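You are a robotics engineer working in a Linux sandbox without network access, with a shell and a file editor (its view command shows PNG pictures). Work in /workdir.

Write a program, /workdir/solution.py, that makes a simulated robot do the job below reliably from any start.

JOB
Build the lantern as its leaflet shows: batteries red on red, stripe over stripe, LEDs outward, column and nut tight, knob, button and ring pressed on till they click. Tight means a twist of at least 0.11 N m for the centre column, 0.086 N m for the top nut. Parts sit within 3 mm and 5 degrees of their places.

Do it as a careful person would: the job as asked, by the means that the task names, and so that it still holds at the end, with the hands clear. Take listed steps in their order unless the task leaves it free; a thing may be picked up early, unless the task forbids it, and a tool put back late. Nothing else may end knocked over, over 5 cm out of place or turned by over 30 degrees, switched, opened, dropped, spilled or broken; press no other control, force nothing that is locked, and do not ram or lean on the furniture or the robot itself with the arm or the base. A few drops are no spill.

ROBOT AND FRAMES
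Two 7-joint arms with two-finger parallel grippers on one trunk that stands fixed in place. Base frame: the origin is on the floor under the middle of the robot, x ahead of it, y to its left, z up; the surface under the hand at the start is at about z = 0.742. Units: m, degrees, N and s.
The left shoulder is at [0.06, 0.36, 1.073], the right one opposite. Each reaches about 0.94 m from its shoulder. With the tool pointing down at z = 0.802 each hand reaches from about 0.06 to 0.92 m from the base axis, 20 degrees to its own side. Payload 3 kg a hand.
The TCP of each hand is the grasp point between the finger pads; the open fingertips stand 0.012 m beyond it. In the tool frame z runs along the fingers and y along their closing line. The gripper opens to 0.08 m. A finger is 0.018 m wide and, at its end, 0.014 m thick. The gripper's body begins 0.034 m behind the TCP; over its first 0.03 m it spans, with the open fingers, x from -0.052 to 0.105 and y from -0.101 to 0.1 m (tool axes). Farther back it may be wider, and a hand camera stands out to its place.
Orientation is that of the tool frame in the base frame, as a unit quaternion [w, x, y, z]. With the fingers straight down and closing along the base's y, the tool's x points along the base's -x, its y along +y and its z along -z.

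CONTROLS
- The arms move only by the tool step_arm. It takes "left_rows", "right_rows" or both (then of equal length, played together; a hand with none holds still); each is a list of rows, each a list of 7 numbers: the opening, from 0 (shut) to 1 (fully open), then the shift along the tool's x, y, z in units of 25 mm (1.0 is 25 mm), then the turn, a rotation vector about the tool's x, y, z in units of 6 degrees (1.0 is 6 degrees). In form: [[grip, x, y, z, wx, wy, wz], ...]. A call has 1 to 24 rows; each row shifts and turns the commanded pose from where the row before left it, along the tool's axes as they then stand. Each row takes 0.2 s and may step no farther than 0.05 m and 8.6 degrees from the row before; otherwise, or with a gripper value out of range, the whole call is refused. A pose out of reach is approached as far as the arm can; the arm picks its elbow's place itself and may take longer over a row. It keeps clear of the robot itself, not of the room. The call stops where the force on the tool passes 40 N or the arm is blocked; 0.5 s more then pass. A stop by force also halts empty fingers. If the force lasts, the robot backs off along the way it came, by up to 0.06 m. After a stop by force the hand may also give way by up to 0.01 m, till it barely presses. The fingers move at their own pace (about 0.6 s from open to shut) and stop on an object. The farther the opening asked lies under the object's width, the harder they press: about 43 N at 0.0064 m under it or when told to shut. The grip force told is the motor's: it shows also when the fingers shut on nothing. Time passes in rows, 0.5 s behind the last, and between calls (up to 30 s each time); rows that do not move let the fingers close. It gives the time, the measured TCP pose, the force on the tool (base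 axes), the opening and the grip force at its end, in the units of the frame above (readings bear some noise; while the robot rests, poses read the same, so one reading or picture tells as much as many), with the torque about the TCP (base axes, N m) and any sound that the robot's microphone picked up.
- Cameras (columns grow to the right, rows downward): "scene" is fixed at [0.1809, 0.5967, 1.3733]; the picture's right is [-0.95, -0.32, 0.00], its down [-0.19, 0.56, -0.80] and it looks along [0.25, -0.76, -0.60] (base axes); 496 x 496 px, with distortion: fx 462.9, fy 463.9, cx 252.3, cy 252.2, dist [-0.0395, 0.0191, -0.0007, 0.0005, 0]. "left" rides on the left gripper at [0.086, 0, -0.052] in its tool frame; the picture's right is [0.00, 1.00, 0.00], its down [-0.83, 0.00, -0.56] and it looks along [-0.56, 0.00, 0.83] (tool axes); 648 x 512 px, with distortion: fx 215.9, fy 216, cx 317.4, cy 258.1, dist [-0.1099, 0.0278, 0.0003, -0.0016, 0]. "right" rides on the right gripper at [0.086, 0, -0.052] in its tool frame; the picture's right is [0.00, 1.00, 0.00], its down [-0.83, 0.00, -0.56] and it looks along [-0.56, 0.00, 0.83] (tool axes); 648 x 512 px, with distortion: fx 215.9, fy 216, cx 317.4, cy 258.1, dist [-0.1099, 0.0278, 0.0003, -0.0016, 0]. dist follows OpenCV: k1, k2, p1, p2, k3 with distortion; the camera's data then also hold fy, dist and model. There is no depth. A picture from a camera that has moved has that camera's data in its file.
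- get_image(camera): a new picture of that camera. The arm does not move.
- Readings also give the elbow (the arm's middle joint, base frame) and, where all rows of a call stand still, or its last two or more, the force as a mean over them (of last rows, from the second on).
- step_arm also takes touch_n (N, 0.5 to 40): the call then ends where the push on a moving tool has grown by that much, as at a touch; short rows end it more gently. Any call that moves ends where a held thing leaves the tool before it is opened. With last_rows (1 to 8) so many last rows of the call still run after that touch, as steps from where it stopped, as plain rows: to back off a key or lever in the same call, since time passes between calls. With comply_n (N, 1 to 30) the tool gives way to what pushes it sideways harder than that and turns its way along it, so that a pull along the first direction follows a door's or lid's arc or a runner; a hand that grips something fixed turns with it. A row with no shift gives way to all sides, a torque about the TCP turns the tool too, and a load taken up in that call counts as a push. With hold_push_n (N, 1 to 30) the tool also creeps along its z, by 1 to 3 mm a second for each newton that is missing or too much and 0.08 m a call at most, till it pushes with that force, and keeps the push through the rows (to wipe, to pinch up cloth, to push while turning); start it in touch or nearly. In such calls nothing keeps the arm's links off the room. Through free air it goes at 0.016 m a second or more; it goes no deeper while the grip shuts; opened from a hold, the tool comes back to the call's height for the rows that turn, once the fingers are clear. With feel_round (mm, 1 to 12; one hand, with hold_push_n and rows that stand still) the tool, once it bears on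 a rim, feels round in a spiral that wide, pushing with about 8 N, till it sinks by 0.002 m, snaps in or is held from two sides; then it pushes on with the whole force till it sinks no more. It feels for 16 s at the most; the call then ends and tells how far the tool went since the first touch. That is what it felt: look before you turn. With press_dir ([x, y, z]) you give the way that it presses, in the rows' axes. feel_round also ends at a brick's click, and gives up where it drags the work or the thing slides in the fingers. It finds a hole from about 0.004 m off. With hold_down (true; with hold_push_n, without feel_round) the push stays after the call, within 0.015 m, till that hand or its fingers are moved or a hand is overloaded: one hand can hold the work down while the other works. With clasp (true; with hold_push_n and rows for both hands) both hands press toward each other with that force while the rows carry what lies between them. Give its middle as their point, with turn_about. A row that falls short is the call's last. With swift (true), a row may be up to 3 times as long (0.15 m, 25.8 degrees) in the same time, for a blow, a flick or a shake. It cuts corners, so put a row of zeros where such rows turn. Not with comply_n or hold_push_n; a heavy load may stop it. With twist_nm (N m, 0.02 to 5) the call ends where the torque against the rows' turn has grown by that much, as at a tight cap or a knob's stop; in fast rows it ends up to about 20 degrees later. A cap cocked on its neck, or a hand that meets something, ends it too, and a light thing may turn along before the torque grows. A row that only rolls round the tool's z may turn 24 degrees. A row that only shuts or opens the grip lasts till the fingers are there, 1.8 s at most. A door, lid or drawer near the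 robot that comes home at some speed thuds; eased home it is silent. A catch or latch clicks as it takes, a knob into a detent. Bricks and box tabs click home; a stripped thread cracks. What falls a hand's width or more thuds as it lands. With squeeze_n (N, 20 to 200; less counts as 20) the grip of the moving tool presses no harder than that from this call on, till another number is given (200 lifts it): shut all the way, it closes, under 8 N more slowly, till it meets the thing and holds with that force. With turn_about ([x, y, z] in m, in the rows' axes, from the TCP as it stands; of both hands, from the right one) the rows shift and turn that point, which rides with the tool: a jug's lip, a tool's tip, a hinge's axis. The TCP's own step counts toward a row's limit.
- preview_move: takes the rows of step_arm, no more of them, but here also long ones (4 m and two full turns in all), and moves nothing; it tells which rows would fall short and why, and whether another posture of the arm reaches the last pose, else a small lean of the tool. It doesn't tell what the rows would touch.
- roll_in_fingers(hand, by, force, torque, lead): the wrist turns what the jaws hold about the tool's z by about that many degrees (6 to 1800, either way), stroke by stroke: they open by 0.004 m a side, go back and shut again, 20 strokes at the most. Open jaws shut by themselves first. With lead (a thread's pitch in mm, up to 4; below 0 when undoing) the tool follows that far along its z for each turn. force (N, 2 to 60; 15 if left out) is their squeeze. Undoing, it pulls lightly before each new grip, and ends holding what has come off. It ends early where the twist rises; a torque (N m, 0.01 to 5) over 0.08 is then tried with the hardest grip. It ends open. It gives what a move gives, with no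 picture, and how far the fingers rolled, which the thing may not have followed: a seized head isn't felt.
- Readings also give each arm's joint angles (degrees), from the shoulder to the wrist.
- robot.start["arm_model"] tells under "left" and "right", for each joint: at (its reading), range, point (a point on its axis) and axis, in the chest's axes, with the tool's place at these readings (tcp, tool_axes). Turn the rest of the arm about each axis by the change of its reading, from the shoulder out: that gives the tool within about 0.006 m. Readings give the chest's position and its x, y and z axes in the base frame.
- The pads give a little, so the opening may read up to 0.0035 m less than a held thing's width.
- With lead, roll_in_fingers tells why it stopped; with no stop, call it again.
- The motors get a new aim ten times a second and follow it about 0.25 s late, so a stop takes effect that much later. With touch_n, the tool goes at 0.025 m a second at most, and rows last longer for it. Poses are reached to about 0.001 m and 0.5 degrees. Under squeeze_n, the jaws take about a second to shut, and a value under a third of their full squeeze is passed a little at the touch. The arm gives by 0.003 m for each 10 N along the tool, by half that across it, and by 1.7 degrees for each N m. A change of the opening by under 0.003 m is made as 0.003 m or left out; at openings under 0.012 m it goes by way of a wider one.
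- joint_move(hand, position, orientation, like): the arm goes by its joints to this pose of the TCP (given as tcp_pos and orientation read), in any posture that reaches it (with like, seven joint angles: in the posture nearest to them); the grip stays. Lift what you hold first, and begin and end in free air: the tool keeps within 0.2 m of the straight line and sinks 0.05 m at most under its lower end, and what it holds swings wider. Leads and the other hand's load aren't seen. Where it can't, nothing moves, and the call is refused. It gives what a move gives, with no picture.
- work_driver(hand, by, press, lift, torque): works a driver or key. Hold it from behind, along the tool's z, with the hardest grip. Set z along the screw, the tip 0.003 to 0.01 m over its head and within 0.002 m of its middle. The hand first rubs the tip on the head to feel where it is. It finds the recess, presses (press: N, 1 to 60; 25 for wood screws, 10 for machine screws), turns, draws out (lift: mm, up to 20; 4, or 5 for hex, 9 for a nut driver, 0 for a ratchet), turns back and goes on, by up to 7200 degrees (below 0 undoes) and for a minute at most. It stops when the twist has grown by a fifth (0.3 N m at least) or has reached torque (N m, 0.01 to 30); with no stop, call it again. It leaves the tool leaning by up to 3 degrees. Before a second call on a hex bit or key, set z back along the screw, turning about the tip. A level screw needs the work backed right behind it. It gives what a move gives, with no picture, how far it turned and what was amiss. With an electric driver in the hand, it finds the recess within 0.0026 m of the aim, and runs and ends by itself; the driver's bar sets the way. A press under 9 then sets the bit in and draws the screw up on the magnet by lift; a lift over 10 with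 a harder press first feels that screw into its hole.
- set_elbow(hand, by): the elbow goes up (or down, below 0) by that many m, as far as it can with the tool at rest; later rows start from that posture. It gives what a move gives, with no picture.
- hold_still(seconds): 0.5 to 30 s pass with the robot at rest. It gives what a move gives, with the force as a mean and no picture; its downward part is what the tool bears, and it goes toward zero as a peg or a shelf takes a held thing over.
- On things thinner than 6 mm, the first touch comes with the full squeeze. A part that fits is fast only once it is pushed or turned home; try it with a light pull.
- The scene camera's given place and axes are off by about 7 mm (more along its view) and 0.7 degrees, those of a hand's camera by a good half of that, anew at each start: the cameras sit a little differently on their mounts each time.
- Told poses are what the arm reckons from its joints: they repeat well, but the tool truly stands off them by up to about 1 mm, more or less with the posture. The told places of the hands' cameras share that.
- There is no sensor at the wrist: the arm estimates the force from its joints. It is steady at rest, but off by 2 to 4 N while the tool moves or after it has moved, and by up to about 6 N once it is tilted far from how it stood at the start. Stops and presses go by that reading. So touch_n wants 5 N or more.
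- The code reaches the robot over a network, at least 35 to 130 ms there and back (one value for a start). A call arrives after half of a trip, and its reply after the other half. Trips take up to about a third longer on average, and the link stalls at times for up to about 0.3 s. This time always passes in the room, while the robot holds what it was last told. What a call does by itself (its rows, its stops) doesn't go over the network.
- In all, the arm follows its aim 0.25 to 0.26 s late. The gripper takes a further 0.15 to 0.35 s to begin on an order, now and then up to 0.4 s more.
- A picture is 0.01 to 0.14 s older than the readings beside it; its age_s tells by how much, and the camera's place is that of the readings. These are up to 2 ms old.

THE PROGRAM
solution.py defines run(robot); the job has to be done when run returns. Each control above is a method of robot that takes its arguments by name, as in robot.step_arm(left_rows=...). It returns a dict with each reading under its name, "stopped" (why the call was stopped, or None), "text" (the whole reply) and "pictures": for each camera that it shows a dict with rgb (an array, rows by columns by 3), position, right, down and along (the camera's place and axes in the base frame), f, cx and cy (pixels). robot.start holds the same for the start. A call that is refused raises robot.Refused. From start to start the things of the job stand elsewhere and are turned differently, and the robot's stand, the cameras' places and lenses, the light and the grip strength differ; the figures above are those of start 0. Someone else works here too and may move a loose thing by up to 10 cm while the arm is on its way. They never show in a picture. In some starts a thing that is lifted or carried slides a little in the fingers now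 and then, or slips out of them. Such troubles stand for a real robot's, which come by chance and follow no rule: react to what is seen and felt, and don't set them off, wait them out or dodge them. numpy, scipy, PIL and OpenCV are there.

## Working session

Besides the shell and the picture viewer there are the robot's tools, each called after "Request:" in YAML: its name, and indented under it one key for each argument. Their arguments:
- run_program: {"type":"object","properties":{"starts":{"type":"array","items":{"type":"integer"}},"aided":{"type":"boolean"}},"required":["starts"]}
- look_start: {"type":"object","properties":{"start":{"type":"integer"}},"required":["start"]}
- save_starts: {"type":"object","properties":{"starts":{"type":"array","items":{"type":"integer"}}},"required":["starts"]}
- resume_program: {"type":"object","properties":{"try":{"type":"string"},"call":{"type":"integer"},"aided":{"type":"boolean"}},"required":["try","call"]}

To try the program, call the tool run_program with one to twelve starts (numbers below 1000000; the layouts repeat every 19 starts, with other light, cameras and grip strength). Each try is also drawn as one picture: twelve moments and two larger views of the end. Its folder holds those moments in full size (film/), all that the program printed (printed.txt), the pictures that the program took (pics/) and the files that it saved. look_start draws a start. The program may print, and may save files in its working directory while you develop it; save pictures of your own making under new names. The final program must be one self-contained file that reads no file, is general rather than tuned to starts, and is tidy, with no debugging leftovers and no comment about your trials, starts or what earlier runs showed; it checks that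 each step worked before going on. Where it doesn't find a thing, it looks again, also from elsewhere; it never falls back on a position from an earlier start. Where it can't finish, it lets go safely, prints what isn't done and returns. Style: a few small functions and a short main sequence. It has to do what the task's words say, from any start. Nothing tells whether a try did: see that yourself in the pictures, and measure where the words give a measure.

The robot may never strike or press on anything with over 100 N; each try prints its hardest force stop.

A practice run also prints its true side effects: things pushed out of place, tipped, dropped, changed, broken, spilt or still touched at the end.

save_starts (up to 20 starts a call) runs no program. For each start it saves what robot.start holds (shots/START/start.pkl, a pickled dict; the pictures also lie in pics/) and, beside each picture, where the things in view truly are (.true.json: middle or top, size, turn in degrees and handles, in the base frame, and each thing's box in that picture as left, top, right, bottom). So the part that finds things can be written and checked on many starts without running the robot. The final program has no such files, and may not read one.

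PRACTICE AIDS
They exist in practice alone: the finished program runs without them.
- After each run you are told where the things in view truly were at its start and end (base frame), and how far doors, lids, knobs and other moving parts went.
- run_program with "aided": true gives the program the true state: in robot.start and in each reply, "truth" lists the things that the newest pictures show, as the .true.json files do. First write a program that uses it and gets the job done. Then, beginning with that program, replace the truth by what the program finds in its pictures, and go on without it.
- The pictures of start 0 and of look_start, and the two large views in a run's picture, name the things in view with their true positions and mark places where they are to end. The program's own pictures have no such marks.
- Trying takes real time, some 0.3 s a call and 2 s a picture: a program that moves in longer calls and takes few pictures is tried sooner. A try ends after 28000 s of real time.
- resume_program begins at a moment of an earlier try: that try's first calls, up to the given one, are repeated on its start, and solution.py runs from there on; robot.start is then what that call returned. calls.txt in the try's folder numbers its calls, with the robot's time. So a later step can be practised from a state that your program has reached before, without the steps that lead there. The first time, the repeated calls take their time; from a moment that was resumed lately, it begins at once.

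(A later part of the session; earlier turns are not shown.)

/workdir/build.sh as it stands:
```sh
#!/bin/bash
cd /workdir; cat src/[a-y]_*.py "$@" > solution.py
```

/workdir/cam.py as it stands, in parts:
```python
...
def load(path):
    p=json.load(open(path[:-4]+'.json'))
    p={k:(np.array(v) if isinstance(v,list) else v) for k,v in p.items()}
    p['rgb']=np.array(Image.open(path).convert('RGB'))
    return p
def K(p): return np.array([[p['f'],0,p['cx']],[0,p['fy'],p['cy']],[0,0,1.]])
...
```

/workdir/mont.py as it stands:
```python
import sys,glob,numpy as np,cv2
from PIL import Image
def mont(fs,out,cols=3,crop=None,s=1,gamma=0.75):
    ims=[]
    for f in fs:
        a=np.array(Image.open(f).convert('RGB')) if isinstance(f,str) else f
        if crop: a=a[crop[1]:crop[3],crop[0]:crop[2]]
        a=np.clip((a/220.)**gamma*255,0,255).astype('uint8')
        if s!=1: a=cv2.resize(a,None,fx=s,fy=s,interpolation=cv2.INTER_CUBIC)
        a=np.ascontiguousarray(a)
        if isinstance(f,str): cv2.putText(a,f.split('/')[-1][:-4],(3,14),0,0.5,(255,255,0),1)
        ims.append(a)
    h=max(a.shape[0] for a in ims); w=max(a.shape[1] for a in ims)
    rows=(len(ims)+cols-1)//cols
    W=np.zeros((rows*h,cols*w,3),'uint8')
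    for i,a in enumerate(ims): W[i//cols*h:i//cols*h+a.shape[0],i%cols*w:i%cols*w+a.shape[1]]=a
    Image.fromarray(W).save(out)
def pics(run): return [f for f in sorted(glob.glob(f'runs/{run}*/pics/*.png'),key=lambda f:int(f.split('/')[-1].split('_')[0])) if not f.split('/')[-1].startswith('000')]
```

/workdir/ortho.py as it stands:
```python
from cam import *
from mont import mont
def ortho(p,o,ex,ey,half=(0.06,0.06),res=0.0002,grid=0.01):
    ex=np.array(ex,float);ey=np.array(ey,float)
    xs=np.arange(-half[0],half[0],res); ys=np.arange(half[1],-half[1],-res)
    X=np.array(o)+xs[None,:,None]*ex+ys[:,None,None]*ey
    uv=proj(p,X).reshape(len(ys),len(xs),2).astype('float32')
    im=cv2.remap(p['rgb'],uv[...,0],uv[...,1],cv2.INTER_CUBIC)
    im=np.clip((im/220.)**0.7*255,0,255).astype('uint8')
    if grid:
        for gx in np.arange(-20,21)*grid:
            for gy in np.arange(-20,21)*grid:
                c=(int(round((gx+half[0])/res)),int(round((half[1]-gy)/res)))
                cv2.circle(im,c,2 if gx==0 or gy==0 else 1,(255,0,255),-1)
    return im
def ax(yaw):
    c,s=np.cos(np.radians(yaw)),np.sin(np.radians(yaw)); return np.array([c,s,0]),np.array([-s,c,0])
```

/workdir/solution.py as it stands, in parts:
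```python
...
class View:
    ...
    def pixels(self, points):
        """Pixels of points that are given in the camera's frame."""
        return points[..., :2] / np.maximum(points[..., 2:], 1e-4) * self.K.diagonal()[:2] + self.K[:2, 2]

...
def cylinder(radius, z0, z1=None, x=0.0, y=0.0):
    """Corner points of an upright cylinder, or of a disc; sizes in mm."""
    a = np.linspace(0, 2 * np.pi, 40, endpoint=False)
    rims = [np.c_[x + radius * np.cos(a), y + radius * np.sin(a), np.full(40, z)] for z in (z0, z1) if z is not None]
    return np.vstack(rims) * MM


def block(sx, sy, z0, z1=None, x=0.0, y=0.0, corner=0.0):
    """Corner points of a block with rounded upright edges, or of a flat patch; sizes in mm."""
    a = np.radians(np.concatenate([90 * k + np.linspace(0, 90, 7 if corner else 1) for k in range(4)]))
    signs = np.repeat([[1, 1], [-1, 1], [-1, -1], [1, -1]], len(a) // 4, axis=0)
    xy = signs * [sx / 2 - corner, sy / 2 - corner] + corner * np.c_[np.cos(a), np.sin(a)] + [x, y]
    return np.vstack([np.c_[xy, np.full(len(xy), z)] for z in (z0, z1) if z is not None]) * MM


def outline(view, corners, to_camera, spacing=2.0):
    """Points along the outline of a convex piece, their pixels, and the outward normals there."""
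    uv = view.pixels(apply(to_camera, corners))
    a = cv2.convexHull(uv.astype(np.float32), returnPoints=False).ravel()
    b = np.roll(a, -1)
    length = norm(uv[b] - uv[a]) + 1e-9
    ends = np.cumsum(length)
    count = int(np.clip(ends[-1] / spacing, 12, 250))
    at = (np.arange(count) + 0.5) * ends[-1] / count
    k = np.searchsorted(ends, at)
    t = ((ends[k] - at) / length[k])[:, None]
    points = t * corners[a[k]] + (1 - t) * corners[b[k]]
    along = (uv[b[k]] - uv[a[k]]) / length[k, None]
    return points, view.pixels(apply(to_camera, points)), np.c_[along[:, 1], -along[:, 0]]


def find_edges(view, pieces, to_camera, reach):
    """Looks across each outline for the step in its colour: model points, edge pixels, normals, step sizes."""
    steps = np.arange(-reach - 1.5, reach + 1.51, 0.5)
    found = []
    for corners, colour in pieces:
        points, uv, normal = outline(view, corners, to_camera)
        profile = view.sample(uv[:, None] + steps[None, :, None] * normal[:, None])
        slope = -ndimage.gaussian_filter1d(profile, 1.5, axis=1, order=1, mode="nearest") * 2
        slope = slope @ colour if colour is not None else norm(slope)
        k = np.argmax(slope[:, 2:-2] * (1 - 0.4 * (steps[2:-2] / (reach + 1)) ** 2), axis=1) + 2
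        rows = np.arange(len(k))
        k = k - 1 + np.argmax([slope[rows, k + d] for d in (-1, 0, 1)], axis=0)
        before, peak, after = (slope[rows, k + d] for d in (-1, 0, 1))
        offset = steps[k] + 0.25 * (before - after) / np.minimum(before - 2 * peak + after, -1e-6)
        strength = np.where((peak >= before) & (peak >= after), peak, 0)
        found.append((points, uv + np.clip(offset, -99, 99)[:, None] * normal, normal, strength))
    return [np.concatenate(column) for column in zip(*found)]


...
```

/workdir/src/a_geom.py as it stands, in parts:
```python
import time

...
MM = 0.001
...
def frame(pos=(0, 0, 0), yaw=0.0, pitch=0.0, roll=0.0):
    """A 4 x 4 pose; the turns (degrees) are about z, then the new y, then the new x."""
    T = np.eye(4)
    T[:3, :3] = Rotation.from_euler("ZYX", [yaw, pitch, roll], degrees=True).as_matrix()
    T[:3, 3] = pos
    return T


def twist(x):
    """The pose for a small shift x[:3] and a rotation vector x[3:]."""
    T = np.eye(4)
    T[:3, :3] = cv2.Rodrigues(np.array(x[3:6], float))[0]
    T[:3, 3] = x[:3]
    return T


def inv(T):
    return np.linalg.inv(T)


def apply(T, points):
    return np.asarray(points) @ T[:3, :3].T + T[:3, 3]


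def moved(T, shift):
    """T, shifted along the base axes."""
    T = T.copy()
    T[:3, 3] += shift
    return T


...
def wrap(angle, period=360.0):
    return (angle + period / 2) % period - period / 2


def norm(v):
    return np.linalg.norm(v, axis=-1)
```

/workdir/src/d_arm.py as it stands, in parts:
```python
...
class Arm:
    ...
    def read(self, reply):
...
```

```bash
cd /workdir && mkdir -p old && cp src/*.py old/ && cat > src/b_vision.py <<'EOF'
# ---------------------------------------------------------------- pictures and outline fitting

CAMERA = frame((0.0864, 0, -0.0512), 0, -34.21) @ frame(yaw=90)
LIGHT, DARK = np.array([.8, .2, 0]), np.array([-.3, -.3, -.4])
GREEN, RED, WARM = np.array([0, 1., -1.]), np.array([1., -1., 0]), np.array([1., 0, -1.])


def cylinder(radius, z0, z1=None, x=0.0, y=0.0):
    """Corner points of an upright cylinder, or of a disc; sizes in mm."""
    a = np.linspace(0, 2 * np.pi, 40, endpoint=False)
    rims = [np.c_[x + radius * np.cos(a), y + radius * np.sin(a), np.full(40, z)] for z in (z0, z1) if z is not None]
    return np.vstack(rims) * MM


def block(sx, sy, z0, z1=None, x=0.0, y=0.0, corner=0.0):
    """Corner points of a block with rounded upright edges, or of a flat patch; sizes in mm."""
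    a = np.radians(np.concatenate([90 * k + np.linspace(0, 90, 7 if corner else 1) for k in range(4)]))
    signs = np.repeat([[1, 1], [-1, 1], [-1, -1], [1, -1]], len(a) // 4, axis=0)
    xy = signs * [sx / 2 - corner, sy / 2 - corner] + corner * np.c_[np.cos(a), np.sin(a)] + [x, y]
    return np.vstack([np.c_[xy, np.full(len(xy), z)] for z in (z0, z1) if z is not None]) * MM


class View:
    """A hand camera's picture, freed of lens distortion, with the tool pose at which it was taken."""

    def __init__(self, picture, tool, width, mount):
        self.K = np.array([[picture["f"], 0, picture["cx"]], [0, picture["fy"], picture["cy"]], [0, 0, 1]])
        size = picture["rgb"].shape[1::-1]
        maps = cv2.initUndistortRectifyMap(self.K, np.array(picture["dist"], float), None, self.K, size, cv2.CV_32FC1)
        self.rgb = cv2.remap(picture["rgb"].astype(np.float32), *maps, cv2.INTER_CUBIC)
        self.tool, self.width, self.mount = tool, width, mount

    @property
    def camera(self):
        return self.tool @ self.mount

    def pixels(self, points):
        """Pixels of points that are given in the camera's frame."""
        return points[..., :2] / np.maximum(points[..., 2:], 1e-3) * self.K.diagonal()[:2] + self.K[:2, 2]

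    def project(self, points):
        return self.pixels(apply(inv(self.camera), points))

    def sample(self, uv, image=None):
        uv = uv.astype(np.float32)
        if image is None:
            return cv2.remap(self.rgb, uv[..., 0], uv[..., 1], cv2.INTER_CUBIC)
        return cv2.remap(image, uv[..., 0], uv[..., 1], cv2.INTER_NEAREST)

    def open_pixels(self, covers=()):
        """A mask of what neither the hand nor the given pieces (in the tool's frame) hide."""
        mask = np.zeros(self.rgb.shape[:2], np.uint8)
        mask[4:-4, 4:-4] = 1
        half = self.width / 2 / MM
        hand = [block(44, 200, -34, -40)]
        for side in (1, -1):
            hand += [block(17.6, 14.2, -5.8, 10, y=side * (half + 7.1)),
                     np.vstack([block(17.6, 6, -5.8, y=side * (half + 11.5)), block(21, 26, -34, y=side * (half + 13)),
                                block(21, 12, -20, y=side * (half + 20))])]
        for corners in hand + list(covers):
            hull = cv2.convexHull(self.pixels(apply(inv(self.mount), corners)).round().astype(np.int32))
            cv2.fillConvexPoly(mask, hull, 0)
        return cv2.erode(mask, np.ones((3, 3), np.uint8))


def outline(view, corners, to_camera, spacing=2.0):
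    """Points along the outline of a convex piece, their pixels, and the outward normals there."""
    uv = view.pixels(apply(to_camera, corners))
    a = cv2.convexHull(uv.astype(np.float32), returnPoints=False).ravel()
    b = np.roll(a, -1)
    length = norm(uv[b] - uv[a]) + 1e-9
    ends = np.cumsum(length)
    count = int(np.clip(ends[-1] / spacing, 12, 250))
    at = (np.arange(count) + 0.5) * ends[-1] / count
    k = np.searchsorted(ends, at)
    t = ((ends[k] - at) / length[k])[:, None]
    points = t * corners[a[k]] + (1 - t) * corners[b[k]]
    along = (uv[b[k]] - uv[a[k]]) / length[k, None]
    return points, view.pixels(apply(to_camera, points)), np.c_[along[:, 1], -along[:, 0]]


def find_edges(view, pieces, to_camera, reach, mask=None):
    """Looks across each outline for the step in its colour: model points, edge pixels, normals, step sizes."""
    steps = np.arange(-reach - 1.5, reach + 1.51, 0.5)
    found = []
    for corners, colour in pieces:
        points, uv, normal = outline(view, corners, to_camera)
        profile = view.sample(uv[:, None] + steps[None, :, None] * normal[:, None])
        slope = -ndimage.gaussian_filter1d(profile, 1.5, axis=1, order=1, mode="nearest") * 2
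        slope = slope @ colour if colour is not None else norm(slope)
        k = np.argmax(slope[:, 2:-2] * (1 - 0.4 * (steps[2:-2] / (reach + 1)) ** 2), axis=1) + 2
        rows = np.arange(len(k))
        k = k - 1 + np.argmax([slope[rows, k + d] for d in (-1, 0, 1)], axis=0)
        before, peak, after = (slope[rows, k + d] for d in (-1, 0, 1))
        offset = steps[k] + 0.25 * (before - after) / np.minimum(before - 2 * peak + after, -1e-6)
        strength = np.where((peak >= before) & (peak >= after), peak, 0)
        keep = np.ones(len(k), bool) if mask is None else view.sample(uv[None], mask)[0] > 0
        edge = uv + np.clip(offset, -99, 99)[:, None] * normal
        found.append([column[keep] for column in (points, edge, normal, strength)])
    return [np.concatenate(column) for column in zip(*found)]


def fit(sightings, spread, reaches=(8, 4, 2.5, 2), weakest=2.5):
    """Fits parameters x, from zero and of the given spread, so that outlines lie on edges.

    A sighting is (view, mask, pieces, place), where place(x) is the pieces' pose in the camera's frame.
    Returns x and, for each sighting, the share of its outline that is matched.
    """
    spread = np.array(spread, float)
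    x = np.zeros(len(spread))
    for reach in reaches:
        edges = [find_edges(view, pieces, place(x * spread), reach, mask) for view, mask, pieces, place in sightings]
        trust = [np.clip(e[3] / weakest - 0.5, 0, 1.5) / 1.5 for e in edges]

        def misfit(x):
            return [((view.pixels(apply(place(x * spread), points)) - uv) * normal).sum(1)
                    for (view, _, _, place), (points, uv, normal, _) in zip(sightings, edges)]

        r = np.concatenate(misfit(x))
        J = np.array([(np.concatenate(misfit(x + 0.01 * e)) - r) / 0.01 for e in np.eye(len(x))]).T
        step = np.zeros(len(x))
        for scale in np.geomspace(reach, max(reach / 4, 0.5), 6):
            weight = np.concatenate(trust) / (1 + ((r + J @ step) / scale) ** 2) ** 2
            step = -np.linalg.solve(J.T @ (J * weight[:, None]) + np.eye(len(x)), J.T @ (weight * r) + x)
        x = x + step
    return x * spread, [float(np.sum(t * (np.abs(r) < 1.2)) / max(len(t), 10)) for t, r in zip(trust, misfit(x))]


def fit_standing(views, pieces, pose, covers=(), shift=0.004, turn=0.1, **options):
    """The pose of a thing that stands level, near the given one, and the share of its outline that is matched."""
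    def placed(x):
        return pose @ twist([x[0], x[1], 0, 0, 0, x[2]])

    sightings = [(v, v.open_pixels(covers), pieces, lambda x, c=inv(v.camera): c @ placed(x)) for v in views]
    x, shares = fit(sightings, [shift, shift, turn], **options)
    return placed(x), float(np.mean(shares))


def finger_pieces(width):
    half = width / 2 / MM
    return [piece for side in (1, -1) for piece in (
        (block(17.6, 9.1, -5.8, 9.7, y=side * (half + 4.55)), DARK),
        (block(0, 5.1, -5.8, 9.7, x=8.8, y=side * (half + 11.65)), LIGHT))]


def calibrate(views, things):
    """How a camera truly sits on its hand, from the fingers and from things (pieces, pose) seen from several sides."""
    start = views[0].mount
    sightings = []
    for view in views:
        sightings.append((view, None, finger_pieces(view.width), lambda x: inv(start @ twist(x[:6]))))
        mask = view.open_pixels()
        for k, (pieces, pose) in enumerate(things):
            def place(x, tool=view.tool, pose=pose, k=6 + 3 * k):
                return inv(tool @ start @ twist(x[:6])) @ pose @ twist([x[k], x[k + 1], 0, 0, 0, x[k + 2]])
            sightings.append((view, mask, pieces, place))
    x, _ = fit(sightings, [0.004] * 3 + [0.007] * 3 + [0.004, 0.004, 0.05] * len(things), reaches=(14, 8, 4, 2.5, 2))
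    return start @ twist(x[:6])
EOF
cat > src/c_parts.py <<'EOF'
# ---------------------------------------------------------------- what the parts look like (mm, from their foot)

BLUE = np.array([0, 0, -1.])
SOCKETS = [(31 * i, 31 * j) for i in (1, -1) for j in (1, -1)]

LOOKS = {
    "base": [(np.vstack([block(99, 99, 0, 10.5, corner=15), block(92, 92, 19, corner=11)]), GREEN),
             (cylinder(6.9, 15), RED), (cylinder(4.5, 15), DARK),
             (block(12, 18, 4, x=25, y=19.3), RED), (block(12, 18, 4, x=25, y=-19.3), RED)],
    "battery": [(block(65, 22, 0, 35), BLUE), (block(13, 22, 0, 35, x=26), RED)],
    "deck": [(block(99.2, 99.2, 0, 35.3, corner=15.6), GREEN), (cylinder(25.7, 35.3, 49.4), LIGHT),
             (cylinder(4.25, 49.4), DARK), (cylinder(2.65, 35.3, 43.8, y=40), RED)]
    + [(block(14.9, 2.45, 49.4, y=y), DARK) for y in (15, -15)]
    + [(block(2.45, 14.9, 49.4, x=x), DARK) for x in (15, -15)]
    + [(cylinder(3.1, 50.7, x=x, y=y), DARK) for x, y in SOCKETS],
    "button": [(cylinder(7, 0, 13), RED)],
    "knob": [(cylinder(8.5, 0, 12), DARK)],
    "board": [(block(14, 1.6, 0, 70), LIGHT)],
    "column": [(cylinder(3.5, 0, 54), None), (cylinder(8, 54, 116), None), (cylinder(3.5, 135, 176), None)],
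    "retainer": [(cylinder(25, 0, 13), LIGHT), (cylinder(7.5, 13), DARK)],
    "globe": [(cylinder(29, 0, 91), LIGHT)],
    "rod": [(cylinder(3, 0, 91), None)],
    "hood": [(np.vstack([cylinder(54, 0, 7), cylinder(17.5, 26)]), GREEN), (cylinder(4.3, 26), DARK)],
    "nut": [(cylinder(14.7, 0, 11), DARK)],
}
EOF
cat > dev.py <<'EOF'
import glob, json, pickle, sys
from PIL import Image
for _f in sorted(glob.glob('/workdir/src/[a-y]_*.py')):
    exec(compile(open(_f).read(), _f, 'exec'))
from mont import mont, pics
from cam import load
np.set_printoptions(precision=2,suppress=True,linewidth=170)
def draw(view, pieces, to_cam, half=110, s=4, centre=None):
    allp=np.vstack([p for p,_ in pieces])
    uv=view.pixels(apply(to_cam,allp)); c=(uv.min(0)+uv.max(0))/2 if centre is None else np.array(centre)
    M=np.array([[s,0,s*(half-c[0])],[0,s,s*(half-c[1])]],float)
    im=cv2.warpAffine(view.rgb,M,(int(2*half*s),int(2*half*s)),flags=cv2.INTER_CUBIC)
    im=np.clip((np.clip(im,0,255)/230.)**0.7*255,0,255).astype('uint8')
    for corners,col in pieces:
        p,uv,n=outline(view,corners,to_cam)
        for a in uv@M[:,:2].T+M[:,2]:
            if np.all(abs(a)<5000): cv2.circle(im,tuple(int(round(v)) for v in a),1 if s>2.5 else 0,(255,0,255),-1)
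    return im
def readlog(run):
    f=open(glob.glob(f'/workdir/runs/{run}*/log.pkl')[0],'rb'); L=[]
    while True:
        try: L.append(pickle.load(f))
        except EOFError: return L
def pose_of(rep,side):
    w,x,y,z=rep[side+'_orientation']; T=frame(rep[side+'_tcp_pos']); T[:3,:3]=Rotation.from_quat([x,y,z,w]).as_matrix(); return T
def views_of(run):
    L=readlog(run); out=[]; I=[i for i,l in enumerate(L) if l[0]=='get_image']
    M={}
    for f,n in zip(pics(run)[-len(I):],I):
        _,side=f.split('/')[-1][:-4].split('_')
        if side=='scene': continue
        k=n-1
        while side+'_tcp_pos' not in L[k][2]: k-=1
        v=View(load(f),pose_of(L[k][2],side),L[k][2][side+'_gripper_width'],CAMERA); v.side=side; v.n=n; v.file=f
        out.append(v)
    for l in L:
        if l[0]=='mounts':
            for v in out: v.mount=l[1][v.side]
    return L,out
def vec(T): return np.r_[T[:3,3]*1000,Rotation.from_matrix(T[:3,:3]).as_rotvec(degrees=True)]
EOF
cat > t.py <<'EOF'
from dev import *
for run in ('008_start7','008_start13'):
    L,V=views_of(run)
    t=[t for t in L[0][2]['truth'] if 'deck' in t['name']][0]
    D=frame((*t['centre'][:2],0.742),t['yaw'])
    for o in (0,16):
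        for sel in ([0],[0,12],[10,12],[10,13],[5,12,14],[0,1,2,3,4,5,6,10,11,12,13,14,15]):
            t0=time.time()
            m=calibrate([V[o+i] for i in sel],[(LOOKS['deck'],D)])
            for v in V[o:o+16]: v.mount=m
            P=np.array([vec(inv(D)@fit_standing([v],LOOKS['deck'],D)[0])[[0,1,5]] for v in V[o:o+16]])
            print(sel[:4],vec(inv(CAMERA)@m),'mean',P.mean(0),'sd',P.std(0),round(time.time()-t0,1))
            for v in V[o:o+16]: v.mount=CAMERA
EOF
python t.py
```

```text
[0] [ 1.89  0.95 -5.48 -0.39  0.21  0.12] mean [ 0.27  0.43 -0.07] sd [0.15 0.23 0.05] 0.2
[0, 12] [ 2.44  1.36 -5.71 -0.12 -0.    0.23] mean [ 0.14  0.06 -0.24] sd [0.12 0.17 0.04] 0.3
[10, 12] [ 2.29  1.33 -5.6  -0.16  0.09  0.22] mean [ 0.1   0.18 -0.21] sd [0.13 0.11 0.04] 0.3
[10, 13] [ 1.83  1.   -5.42 -0.28  0.22  0.02] mean [0.17 0.23 0.03] sd [0.1  0.09 0.05] 0.3
[5, 12, 14] [ 2.55  1.12 -5.64 -0.26 -0.01  0.27] mean [ 0.18  0.24 -0.29] sd [0.14 0.12 0.04] 0.3
[0, 1, 2, 3] [ 1.8   1.14 -5.67 -0.24  0.23  0.04] mean [0.16 0.21 0.01] sd [0.08 0.08 0.05] 0.6
[0] [-2.72  0.62  0.31 -0.11  0.14 -0.28] mean [0.54 0.6  0.  ] sd [0.31 0.28 0.07] 0.2
[0, 12] [-2.95  0.89  0.17  0.04  0.21 -0.36] mean [0.48 0.44 0.1 ] sd [0.22 0.18 0.07] 0.3
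[10, 12] [-2.32  1.27 -0.09  0.22  0.02 -0.12] mean [ 0.36  0.31 -0.19] sd [0.14 0.15 0.07] 0.3
[10, 13] [-2.38  1.44 -0.15  0.32  0.03 -0.16] mean [ 0.34  0.19 -0.15] sd [0.12 0.15 0.07] 0.3
[5, 12, 14] [-2.14  1.29 -0.14  0.23  0.    0.02] mean [ 0.27  0.35 -0.33] sd [0.15 0.2  0.07] 0.3
[0, 1, 2, 3] [-2.88  1.14  0.07  0.2   0.22 -0.29] mean [0.33 0.28 0.03] sd [0.11 0.11 0.07] 0.6
[0] [-2.54 -2.35 -6.41 -0.04 -0.05 -0.09] mean [-0.44 -0.   -0.71] sd [0.27 0.24 0.07] 0.3
[0, 12] [-2.35 -2.14 -6.63  0.09 -0.11 -0.03] mean [-0.25  0.02 -0.77] sd [0.2  0.18 0.07] 0.3
[10, 12] [-2.51 -1.91 -6.78  0.2  -0.11 -0.18] mean [-0.18  0.16 -0.62] sd [0.17 0.12 0.07] 0.3
[10, 13] [-2.13 -1.98 -6.69  0.19 -0.22 -0.03] mean [-0.14  0.14 -0.81] sd [0.18 0.15 0.07] 0.3
[5, 12, 14] [-2.04 -2.16 -6.63  0.11 -0.25  0.  ] mean [-0.23  0.15 -0.86] sd [0.2  0.16 0.08] 0.3
[0, 1, 2, 3] [-2.9  -1.98 -6.68  0.18  0.04 -0.25] mean [-0.16  0.1  -0.51] sd [0.16 0.1  0.07] 0.6
[0] [-0.02  0.37 -1.31  0.04  0.23  0.15] mean [-0.29 -0.02 -0.48] sd [0.39 0.26 0.06] 0.3
[0, 12] [-0.73  0.63 -1.38  0.21  0.54  0.03] mean [-0.01 -0.13 -0.25] sd [0.21 0.21 0.05] 0.3
[10, 12] [-0.29  0.93 -1.54  0.4   0.39  0.16] mean [ 0.24 -0.03 -0.42] sd [0.13 0.14 0.05] 0.3
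[10, 13] [-0.17  1.64 -2.19  0.63  0.34  0.19] mean [ 0.31 -0.01 -0.47] sd [0.21 0.14 0.08] 0.3
[5, 12, 14] [-0.06  0.83 -1.48  0.35  0.26  0.15] mean [ 0.13  0.07 -0.46] sd [0.13 0.13 0.06] 0.3
[0, 1, 2, 3] [-0.36  0.84 -1.52  0.35  0.37  0.09] mean [ 0.15  0.05 -0.36] sd [0.12 0.12 0.05] 0.6
```

```bash
cd /workdir && cat > t.py <<'EOF'
from dev import *
from scipy.optimize import least_squares
R=pickle.load(open('tmp/v008.pkl','rb'))
def fp(width,p):
    half = width / 2 / MM
    return [piece for side in (1, -1) for piece in (
        (block(8.8+p[0], p[1]+p[5], p[2], p[3], x=(8.8-p[0])/2, y=side * (half + (p[1]-p[5])/2)), DARK),
        (block(0, p[4]-p[1], p[2], p[6], x=8.8, y=side * (half + (p[4]+p[1])/2)), LIGHT))]
p0=np.array([8.8,9.1,-5.8,9.7,14.2,0,9.7])
for run in R:
  for o in (0,16):
    E=[]
    for d in run[o:o+16]:
        v=View.__new__(View); v.__dict__.update(d)
        for i,(c,col) in enumerate(fp(v.width,p0)):
            pts,uv,n,st=find_edges(v,[(c,col)],inv(v.mount),2)
            W=np.c_[pts*1000,np.ones(len(pts))]@np.linalg.pinv(np.c_[c*1000,np.ones(len(c))])
            E.append((v,i,W,uv,n,np.clip(st/2.5-.5,0,1.5)/1.5))
    f=lambda p:np.concatenate([t*((v.pixels(apply(inv(v.mount),W@fp(v.width,p)[i][0]))-uv)*n).sum(1) for v,i,W,uv,n,t in E])
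    print(least_squares(f,p0,loss='cauchy',f_scale=0.5).x)
EOF
python t.py
```

```text
[10.14  9.32 -4.6   9.59 14.3  -0.39  9.62]
[ 9.77  9.41 -4.52  9.97 14.55 -0.53 10.09]
[10.21  9.46 -4.27 10.05 14.52 -0.72 10.23]
[10.27  9.39 -4.51  9.68 14.45 -0.71  9.98]
```

```bash
cd /workdir && python - <<'EOF'
s=open('src/b_vision.py').read()
s=s.replace("""        (block(17.6, 9.1, -5.8, 9.7, y=side * (half + 4.55)), DARK),
        (block(0, 5.1, -5.8, 9.7, x=8.8, y=side * (half + 11.65)), LIGHT))]""","""        (block(18.9, 8.8, -4.5, 9.8, x=-0.65, y=side * (half + 5.0)), DARK),
        (block(0, 5.05, -4.5, 10.0, x=8.8, y=side * (half + 11.92)), LIGHT))]""")
open('src/b_vision.py','w').write(s)
EOF
cat > src/d_arm.py <<'EOF'
# ---------------------------------------------------------------- room to move

TABLE = 0.742


def lattice(x0, x1, y0, y1, z0, z1, step):
    """Points on the faces of a box; sizes in mm."""
    axes = [np.linspace(a, b, int(np.ceil(abs(b - a) / step)) + 1) for a, b in ((x0, x1), (y0, y1), (z0, z1))]
    points = np.stack(np.meshgrid(*axes), -1).reshape(-1, 3)
    return points[((points == [x0, y0, z0]) | (points == [x1, y1, z1])).any(1)] * MM


@functools.cache
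def hand_points(opening):
    """Points on the hand's surface, in the tool's frame."""
    half = opening / 2 / MM
    finger = np.vstack([lattice(-9, 9, half, half + 14.2, -6, 12, 4), lattice(-10, 10, half, half + 21, -14, -6, 6),
                        lattice(-11, 11, half, half + 27, -34, -14, 7)])
    body = [lattice(-21, 21, -101, 101, -45, -34, 8), lattice(-32, 32, -101, 101, -95, -60, 12),
            lattice(-52, -25, -17, 17, -75, -41, 7), lattice(70, 107, -23, 23, -85, -42, 10),
            lattice(30, 70, -12, 12, -100, -70, 12), lattice(-50, 50, -50, 50, -260, -100, 25)]
    return np.vstack([finger, finger * [1, -1, 1]] + body)


class Solid:
    """A block with rounded upright edges that a hand must keep off; sizes in mm."""

    def __init__(self, pose, sx, sy, z0, z1, corner=0.0, x=0.0, y=0.0):
        self.pose = pose @ frame(np.array([x, y, (z0 + z1) / 2]) * MM)
        self.half, self.corner = np.array([sx, sy, z1 - z0]) / 2 * MM, corner * MM

    def distance(self, points):
        beyond = np.abs((points - self.pose[:3, 3]) @ self.pose[:3, :3]) - self.half
        flat = beyond[:, :2] + self.corner
        side = norm(np.maximum(flat, 0)) + np.minimum(flat.max(1), 0) - self.corner
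        return np.hypot(np.maximum(side, 0), np.maximum(beyond[:, 2], 0)) + np.minimum(np.maximum(side, beyond[:, 2]), 0)


def clearance(tool, points, solids, enough=0.03):
    """How near the points, which ride with the tool, come to any of the solids."""
    near = [s for s in solids if s.distance(apply(tool, [[0, 0, -0.09]]))[0] < 0.28]
    points = apply(tool, points)
    return min([enough] + [s.distance(points).min() for s in near])


# ---------------------------------------------------------------- arms

def pointing(pos, yaw=0.0, lean=0.0, sway=0.0):
    """Tool pose with the fingers down; a lean takes the wrist back from the camera's side, a sway to a finger's side."""
    return frame(pos, yaw, 180 - lean, sway)


def heading(tool):
    return np.degrees(np.arctan2(-tool[0, 1], tool[1, 1]))


def between(a, b, step=0.04, turn=8.0, spin=0.0):
    """Poses on the straight way from a to b, without a; spin is the part of the turn that is about the vertical."""
    rotation = Rotation.from_matrix(a[:3, :3].T @ (frame(yaw=-spin) @ b)[:3, :3]).as_rotvec()
    shift = b[:3, 3] - a[:3, 3]
    count = max(1, int(np.ceil(max(norm(shift) / step, (np.degrees(norm(rotation)) + abs(spin)) / turn))))
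    poses = []
    for t in np.arange(1, count + 1) / count:
        poses.append(frame(yaw=spin * t) @ a @ twist([0, 0, 0, *rotation * t]))
        poses[-1][:3, 3] = a[:3, 3] + shift * t
    return poses


class Chain:
    """An arm's joints, to tell what it reaches with ease."""

    def __init__(self, model, chest, side):
        self.rest, self.limits = np.array(model["at"]), np.array(model["range"])
        self.points, self.axes = np.array(model["point"]) + chest, np.array(model["axis"])
        self.tool = frame(np.array(model["tcp"]) + chest)
        self.tool[:3, :3] = Rotation.from_matrix(np.array(model["tool_axes"]).T).as_matrix()
        self.sign = 1 if side == "right" else -1

    def bearing(self, tool):
        offset = tool[:3, 3] - self.points[0]
        return np.degrees(np.arctan2(offset[1], offset[0]))

    def wound(self, tool):
        """The tool's heading, counted the way round that the wrist can turn."""
        middle = self.bearing(tool) + 45 * self.sign
        return middle + wrap(heading(tool) - middle)

    def forward(self, joints):
        T, points, axes = np.eye(4), [], []
        for point, axis, angle in zip(self.points, self.axes, np.radians(joints - self.rest)):
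            points.append(apply(T, point))
            axes.append(T[:3, :3] @ axis)
            turn = twist([0, 0, 0, *axis * angle])
            turn[:3, 3] = point - turn[:3, :3] @ point
            T = T @ turn
        return T @ self.tool, np.array(points), np.array(axes)

    def solve(self, tool):
        """Joint angles for a tool pose with the elbow up, or None."""
        bearing = self.bearing(tool)
        joints = np.array([self.sign * bearing, 25, 0, 105, 0, 50, self.sign * (bearing - self.wound(tool))])
        for _ in range(25):
            now, points, axes = self.forward(joints)
            error = np.r_[tool[:3, 3] - now[:3, 3], 0.3 * cv2.Rodrigues(tool[:3, :3] @ now[:3, :3].T)[0].ravel()]
            if norm(error) < 0.001:
                return joints
            J = np.vstack([np.cross(axes, now[:3, 3] - points).T, 0.3 * axes.T]) * [1, 1, 0, 1, 1, 1, 1]
            step = np.degrees(J.T @ np.linalg.solve(J @ J.T + 1e-4 * np.eye(6), error))
            joints = joints + step / max(1, np.abs(step).max() / 25)
        return None

    def ease(self, tool):
        """Degrees left to the nearest joint limit, stretched elbow or straight wrist; below 0 if out of reach."""
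        joints = self.solve(tool)
        if joints is None:
            return -90.0
        return min((joints - self.limits[:, 0]).min(), (self.limits[:, 1] - joints).min(), joints[3] - 30, joints[5] - 5)


class Arm:
    def __init__(self, robot, side):
        self.robot, self.side = robot, side
        self.chain = Chain(robot.start["arm_model"][side], np.array(robot.start["chest position"]), side)
        self.home = pointing((0.34, -0.48 * self.chain.sign, 1.10), -15 * self.chain.sign)
        self.mount = CAMERA
        self.read(robot.start)
        self.aim, self.opening = self.pose, 0.08

    def read(self, reply):
        self.reply = reply
        w, x, y, z = reply[self.side + "_orientation"]
        self.pose = frame(reply[self.side + "_tcp_pos"])
        self.pose[:3, :3] = Rotation.from_quat([x, y, z, w]).as_matrix()
        self.force = np.array(reply[self.side + "_force"], float)
        self.width = reply[self.side + "_gripper_width"]
        self.joints = np.array(reply[self.side + "_joint angles"], float)
        return reply

    def row(self, a, b):
        d = inv(a) @ b
        turn = Rotation.from_matrix(d[:3, :3]).as_rotvec(degrees=True)
        return [float(v) for v in (self.opening / 0.08, *d[:3, 3] / 0.025, *turn / 6)]

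    def follow(self, poses, **options):
        """Leads the tool through the poses; False if it was stopped on the way."""
        for i in range(0, len(poses), 24):
            part = poses[i:i + 24]
            rows = [self.row(a, b) for a, b in zip([self.aim] + part, part)]
            reply = self.read(self.robot.step_arm(**{self.side + "_rows": rows}, **options))
            self.aim = self.pose if reply["stopped"] or "hold_push_n" in options else part[-1]
            if reply["stopped"]:
                return False
        return True

    def way(self, targets, **pace):
        poses = []
        for a, b in zip([self.aim] + list(targets), targets):
            poses += between(a, b, spin=self.chain.wound(b) - self.chain.wound(a), **pace)
        return poses

    def move(self, *targets, step=0.04, turn=8.0, **options):
        return self.follow(self.way(targets, step=step, turn=turn) + [targets[-1]] * 2, **options)

    def grip(self, opening, **options):
        self.opening = opening
        self.follow([self.aim], **options)

    def look(self):
        picture = self.robot.get_image(camera=self.side)["pictures"][self.side]
        return View(picture, self.pose, self.width, self.mount)
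EOF
sed -i 's/^import time$/import functools\nimport time/' src/a_geom.py
cat > t.py <<'EOF'
from dev import *
L,V=views_of('008_start7')
st=L[0][2]
C={s:Chain(st['arm_model'][s],np.array(st['chest position']),s) for s in ('left','right')}
for v in V[10:17]+V[26:]:
    j=[l for l in L[:v.n] if v.side+'_joint angles' in l[2]][-1][2][v.side+'_joint angles']
    t0=time.time(); q=C[v.side].solve(v.tool)
    print(v.side,vec(inv(v.tool)@C[v.side].forward(np.array(j))[0]),q,round(C[v.side].wound(v.tool)),round(time.time()-t0,4))
for s in C:
    print(s,C[s].solve(pointing((0.34, -0.48 * C[s].sign, 1.10), -15 * C[s].sign)))
for r in (0.6,0.7,0.75,0.78,0.8,0.82): print(r,C['right'].solve(pointing((0.06+r,-0.36,0.76))),C['right'].solve(pointing((0.06+r,-0.36,0.95))),C['right'].solve(pointing((0.06+r,-0.36,0.76),0,20)))
print(len(hand_points(0.02)))
EOF
python t.py
```

```text
left [-0.62 -0.23  0.26 -0.05  0.02 -0.09] [ 40.13  19.83   0.   125.3    0.25  34.8   99.91] 60 0.0029
left [ 0.11  0.17 -0.05 -0.01 -0.04 -0.08] [ 40.11  19.96   0.   125.01   0.12  35.11  39.88] 0 0.0008
left [-0.16  0.14 -0.03 -0.01  0.05 -0.11] [ 40.15  19.89   0.   125.21  -0.24  34.81 -19.51] -60 0.0007
left [ 0.4  -0.33  0.12  0.04  0.01 -0.03] [ 40.18  19.91   0.   125.2   -0.38  34.82 -79.42] -120 0.0007
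left [-0.51 -0.16  0.53  0.01 -0.05 -0.01] [  40.17   20.03    0.    125.     -0.16   35.04 -139.71] -180 0.0007
left [-0.03  0.1  -0.23  0.01  0.04 -0.13] [32.   41.15  0.   89.75 17.65 79.54 24.13] 0 0.0009
right [-0.37 -0.3  -0.55 -0.04 -0.05  0.13] [ 40.52  16.99   0.   127.1    0.    35.89  40.5 ] 0 0.0007
right [-0.29  0.12  0.03  0.02  0.06  0.04] [ 39.88  19.59   0.   125.78   0.07  34.52  99.55] -60 0.0007
right [-0.26 -0.15 -0.53 -0.   -0.02  0.13] [ 39.89  19.69   0.   125.67   0.16  34.55  39.74] 0 0.0007
right [-0.14  0.34 -0.32  0.09  0.03 -0.11] [ 39.86  19.57   0.   125.74  -0.03  34.56 -20.04] 60 0.0007
right [ 0.07  0.03  0.22  0.    0.02 -0.05] [ 39.97  19.73   0.   125.49  -0.32  34.94 -79.53] 120 0.0007
right [-0.59 -0.11  0.26 -0.09 -0.01 -0.01] [  39.95   19.67    0.    125.63    0.     34.68 -140.18] 180 0.0007
right [ 0.12 -0.22 -0.01  0.08  0.06  0.08] [31.92 40.7   0.   90.38 17.21 79.16 23.93] 0 0.0009
right [ 0.11  0.15  0.02  0.01  0.   -0.13] [-12.57   1.3    0.   122.77  -0.17  56.01 -12.49] 0 0.0009
right [ 0.4   0.72  0.49 -0.1   0.11  0.  ] [-12.25   0.44   0.   143.24  13.7   17.34 -24.8 ] 0 0.0009
right [-0.01 -0.16 -0.25  0.   -0.02 -0.06] [  -4.98    7.15    0.    138.79  106.8     3.01 -111.02] 0 0.0015
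right [ 0.21  0.52  0.25 -0.05  0.03 -0.12] [ -9.17  38.22   0.    72.89  -5.4  102.28  -8.63] 0 0.0009
right [-0.49  0.11 -0.42  0.01 -0.03 -0.13] [-12.96   6.86   0.   119.57  -0.    53.56 -82.61] 70 0.0007
left [-23.2  -46.77   0.   155.13  -0.    71.65  -8.21]
right [-23.19 -46.79   0.   155.14  -0.01  71.65  -8.2 ]
0.6 [  0.01  38.45   0.   113.98   0.01  27.55  -0.01] [  0.01  16.88   0.   114.93  -0.    48.18  -0.01] [  0.02  38.22   0.   125.62   0.02  -3.85  -0.02]
0.7 [ 0.01 51.65  0.   87.66  0.01 40.68 -0.01] [ 0.01 33.4   0.   88.75  0.   57.84 -0.01] [  0.01  48.14   0.   103.34   0.02   8.5   -0.02]
0.75 [ 0.01 60.99  0.   69.59  0.01 49.41 -0.01] [ 0.01 43.95  0.   70.86  0.   65.17 -0.01] [ 0.01 54.65  0.   89.73  0.01 15.61 -0.02]
0.78 [ 0.01 69.42  0.   53.57  0.01 57.   -0.01] [ 0.01 52.41  0.   56.07  0.   71.48 -0.01] [ 0.01 59.39  0.   80.11  0.01 20.48 -0.01]
0.8 [ 0.01 81.46  0.   31.12  0.01 67.36 -0.01] [ 0.01 62.44  0.   38.11  0.   79.4  -0.01] [ 0.01 63.11  0.   72.7   0.01 24.17 -0.01]
0.82 None None [ 0.01 67.52  0.   64.05  0.01 28.41 -0.01]
1810
```

```bash
cd /workdir && cat > t.py <<'EOF'
from dev import *
from cam import *
import importlib
Q,xm=pickle.load(open('tmp/ba004.pkl','rb'))
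from ortho import ortho,ax
Q={k.split('/')[-1][:3]:v for k,v in Q.items()}
ex,ey=ax(22)
ims=[ortho(Q[k],[0.549,-0.152,0.742+z],ex,ey,(0.065,0.065),0.00025,0.01) for k,z in (('004',0.012),('006',0.012),('009',0.012),('011',0.012),('014',0.012))]
mont(ims,'tmp/a.png',3,None,1,1)
EOF
python t.py
```

```text
(no output)
```

View /workdir/tmp/a.png

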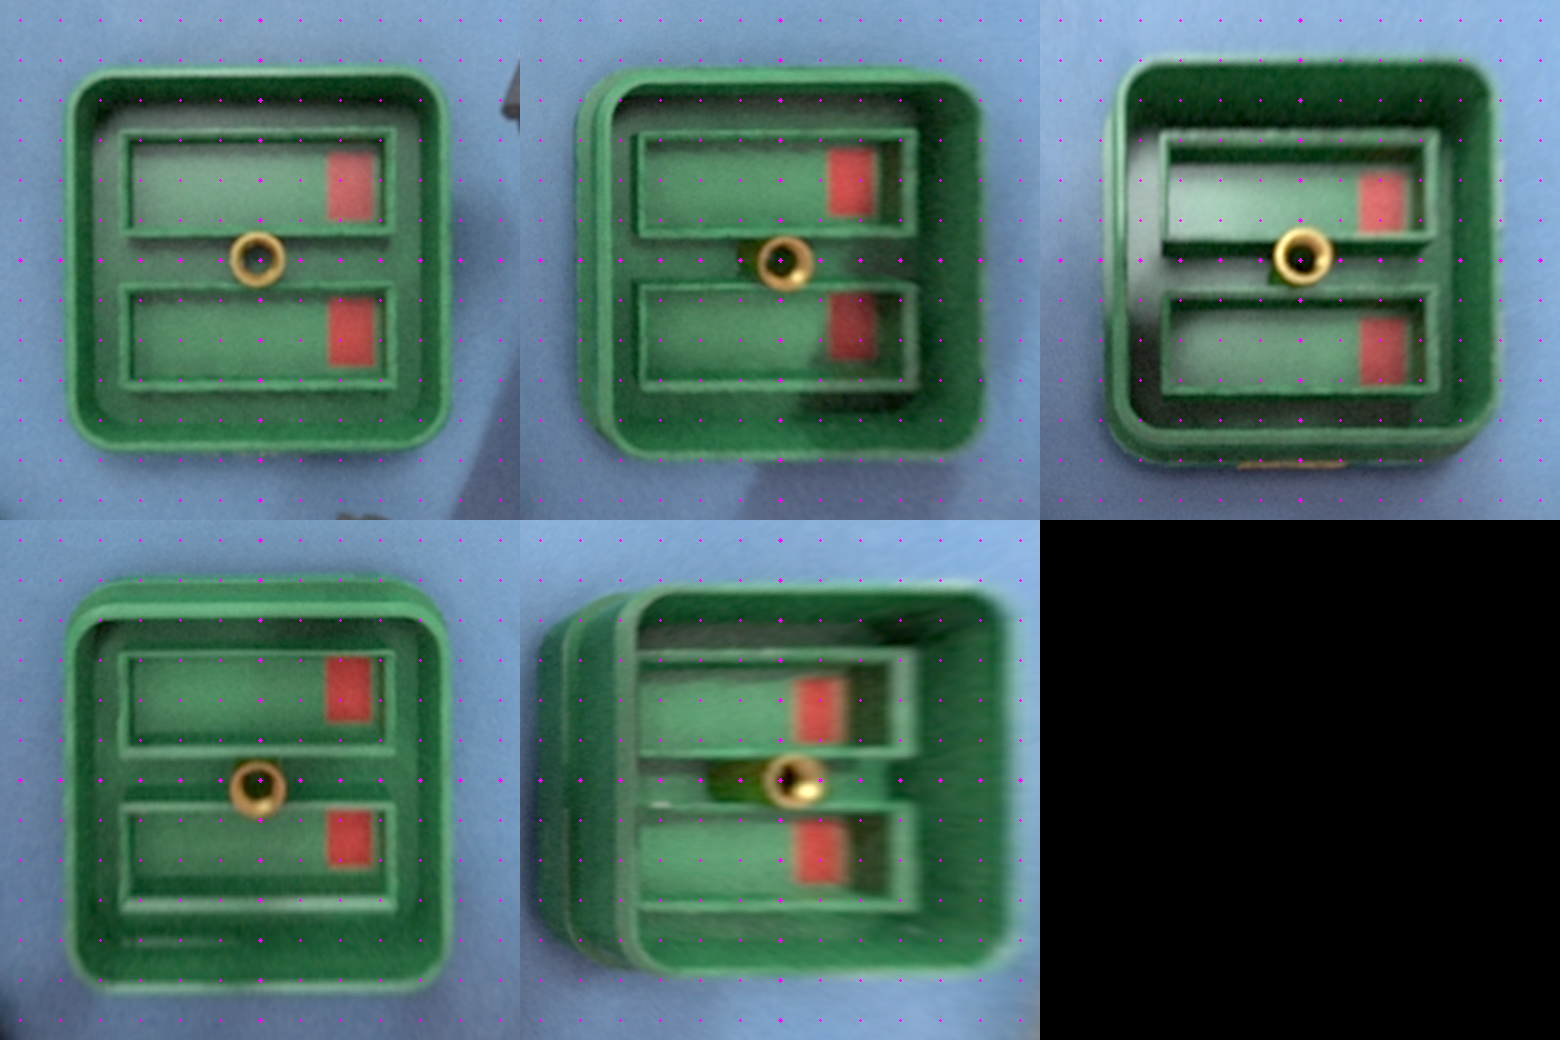

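```bash
cd /workdir && cat > logrobot.py <<'EOF'

import pickle as _pickle
class Logged:
    def __init__(self, robot):
        self._r = robot; self.start = robot.start; self.Refused = robot.Refused; self.n = 0
        self._f = open('log.pkl', 'wb')
        _pickle.dump(('start', {}, {k: v for k, v in robot.start.items() if k != 'pictures'}), self._f)
    def note(self, name, data):
        with open('notes.pkl','ab') as f: _pickle.dump((name, self.n, data), f)
    def __getattr__(self, name):
        def call(**kw):
            rep = getattr(self._r, name)(**kw)
            self.n += 1
            _pickle.dump((name, kw, {k: v for k, v in rep.items() if k != 'pictures'}), self._f); self._f.flush()
            return rep
        return call
np.set_printoptions(precision=2,suppress=True,linewidth=200)
def vec(T): return np.r_[T[:3,3]*1000,Rotation.from_matrix(T[:3,:3]).as_rotvec(degrees=True)]
def extras(rep):
    return [l for l in rep['text'].split('\n') if not l.startswith(('t:','left_','right_','chest','left joints','right joints','stops so far','truth'))]
def say(A,*a):
    print('#%d'%getattr(A.robot,'n',0),*a, 'pos',np.round((A.pose[:3,3]-[0,0,TABLE])*1000,1),'err',np.round((A.pose[:3,3]-A.aim[:3,3])*1000,1),'F',A.force,'T',A.reply[A.side+'_torque'],'w',A.width,A.reply[A.side+'_grasp_force'],extras(A.reply) or '')
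def truth(robot,name):
    return [frame((*t['centre'][:2],t['foot_top_z'][0]),t['yaw']) for t in robot.start['truth'] if t['name']==name]
def viewpose(target,yaw,lean,dist):
    T=pointing((0,0,0),yaw,lean); C=T@CAMERA
    return moved(T,np.array(target)-C[:3,2]*dist-C[:3,3])
EOF
cat > exp6.py <<'EOF'
def run(robot):
    robot=Logged(robot)
    L, R = Arm(robot, 'left'), Arm(robot, 'right')
    R.move(moved(R.aim,(0,0,max(0,1.05-R.aim[2,3]))),R.home)
    for A,spots in ((L,[(0.68,0.17,-20),(0.5,0.0,-80),(0.42,0.27,0)]),(R,[(0.42,-0.42,0),(0.68,-0.38,20),(0.52,-0.17,80)])):
        A.move(moved(A.aim,(0,0,max(0,1.05-A.aim[2,3]))))
        for x,y,yaw in spots:
            A.move(pointing((x,y,1.045),yaw,-15)); A.look(); print(A.joints,A.reply['stopped'])
        A.move(A.home)
EOF
./build.sh logrobot.py exp6.py
```

```text
(no output)
```

Request:
run_program:
  starts: [19,20]
  aided: true

```text
start 19: the program ran to its end; ended at 26 s after 17 calls; force stops 0; side effects: none; picture: runs/009_start19/film.png
truly, at the start (base frame, m): lantern base middle [0.55, -0.152, 0.752], turned 22.0 degrees; battery middle [0.348, -0.056, 0.759], turned -165.0 degrees; battery middle [0.427, -0.167, 0.759], turned -133.0 degrees; lantern deck middle [0.337, 0.119, 0.768], turned 37.0 degrees; led board middle [0.591, 0.168, 0.783], turned -90.0 degrees; led board middle [0.589, 0.126, 0.783], turned -90.0 degrees; led board middle [0.589, 0.084, 0.783], turned -90.0 degrees; led board middle [0.589, 0.042, 0.783], turned -90.0 degrees; guard rod middle [0.615, -0.31, 0.794], turned -90.0 degrees; guard rod middle [0.615, -0.352, 0.794], turned -90.0 degrees; guard rod middle [0.615, -0.394, 0.794], turned -90.0 degrees; guard rod middle [0.615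, -0.436, 0.794], turned -90.0 degrees; board retainer middle [0.349, -0.345, 0.749], turned 29.0 degrees; clear globe middle [0.532, -0.536, 0.788], turned 29.0 degrees; lantern hood middle [0.501, -0.361, 0.756], turned -159.0 degrees; dimmer knob middle [0.49, 0.056, 0.749], turned -153.0 degrees
truly, at the end (base frame, m): lantern base middle [0.55, -0.152, 0.752], turned 22.0 degrees; battery middle [0.348, -0.056, 0.759], turned -165.0 degrees; battery middle [0.427, -0.167, 0.759], turned -133.0 degrees; lantern deck middle [0.337, 0.119, 0.768], turned 37.0 degrees; led board middle [0.591, 0.168, 0.783], turned -90.0 degrees; led board middle [0.589, 0.126, 0.783], turned -90.0 degrees; led board middle [0.589, 0.084, 0.783], turned -90.0 degrees; led board middle [0.589, 0.042, 0.783], turned -90.0 degrees; guard rod middle [0.615, -0.31, 0.794], turned -90.0 degrees; guard rod middle [0.615, -0.352, 0.794], turned -90.0 degrees; guard rod middle [0.615, -0.394, 0.794], turned -90.0 degrees; guard rod middle [0.615, -0.436, 0.794], turned -90.0 degrees; board retainer middle [0.349, -0.345, 0.749], turned 29.0 degrees; clear globe middle [0.532, -0.536, 0.788], turned 29.0 degrees; lantern hood middle [0.501, -0.361, 0.756], turned -159.0 degrees; dimmer knob middle [0.49, 0.056, 0.749], turned -153.0 degrees
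[14.7 29.3  3.3 78.7 -1.9 87.1 -1.9] None
[ 26.1  12.1  17.4 105.4 -13.   75.5 -31.8] None
[  9.3 -20.5   3.  142.    4.5  73.1  10.2] None
[ -4.7 -21.3  -3.4 142.8  -3.4  73.4  -6.4] None
[ -0.3  22.6   0.2  89.2  -5.4  82.2 -18.8] None
[ 12.2  -2.1  14.4 123.8 -12.6  67.7 -47.8] None

start 20: the program ran to its end; ended at 25 s after 17 calls; force stops 0; side effects: none; picture: runs/009_start20/film.png
truly, at the start (base frame, m): lantern base middle [0.658, 0.023, 0.752], turned -101.0 degrees; battery middle [0.507, 0.183, 0.759], turned -114.0 degrees; battery middle [0.533, 0.0, 0.759], turned -86.0 degrees; lantern deck middle [0.782, 0.249, 0.768], turned -69.0 degrees; led board middle [0.691, 0.318, 0.783], turned -90.0 degrees; led board middle [0.689, 0.276, 0.783], turned -90.0 degrees; led board middle [0.689, 0.234, 0.783], turned -90.0 degrees; led board middle [0.689, 0.192, 0.783], turned -90.0 degrees; guard rod middle [0.715, -0.16, 0.794], turned -90.0 degrees; guard rod middle [0.715, -0.202, 0.794], turned -90.0 degrees; guard rod middle [0.715, -0.244, 0.794], turned -90.0 degrees; guard rod middle [0.715, -0.286, 0.794], turned -90.0 degrees; board retainer middle [0.598, -0.129, 0.749], turned 92.0 degrees; clear globe middle [0.518, -0.262, 0.788], turned 2.0 degrees; lantern hood middle [0.633, -0.259, 0.756], turned 89.0 degrees; dimmer knob middle [0.443, 0.107, 0.749], turned 150.0 degrees
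truly, at the end (base frame, m): lantern base middle [0.658, 0.023, 0.752], turned -101.0 degrees; battery middle [0.507, 0.183, 0.759], turned -114.0 degrees; battery middle [0.533, 0.0, 0.759], turned -86.0 degrees; lantern deck middle [0.782, 0.249, 0.768], turned -69.0 degrees; led board middle [0.691, 0.318, 0.783], turned -90.0 degrees; led board middle [0.689, 0.276, 0.783], turned -90.0 degrees; led board middle [0.689, 0.234, 0.783], turned -90.0 degrees; led board middle [0.689, 0.192, 0.783], turned -90.0 degrees; guard rod middle [0.715, -0.16, 0.794], turned -90.0 degrees; guard rod middle [0.715, -0.202, 0.794], turned -90.0 degrees; guard rod middle [0.715, -0.244, 0.794], turned -90.0 degrees; guard rod middle [0.715, -0.286, 0.794], turned -90.0 degrees; board retainer middle [0.598, -0.129, 0.749], turned 92.0 degrees; clear globe middle [0.518, -0.262, 0.788], turned 2.0 degrees; lantern hood middle [0.633, -0.259, 0.756], turned 89.0 degrees; dimmer knob middle [0.443, 0.107, 0.749], turned 150.0 degrees
[14.1 29.2  4.2 78.9 -2.4 86.9 -1.6] None
[ 25.3  12.2  18.3 105.4 -13.1  75.5 -31.5] None
[  8.5 -20.2   3.8 141.7   4.6  73.5  10.1] None
[  7.9 -21.9 -15.2 142.5  -7.5  74.   -2.7] None
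[  9.8  23.1 -12.2  89.1  -0.6  82.3 -21.7] None
[ 24.   -1.9   2.5 123.5 -12.7  68.1 -47.7] None
```

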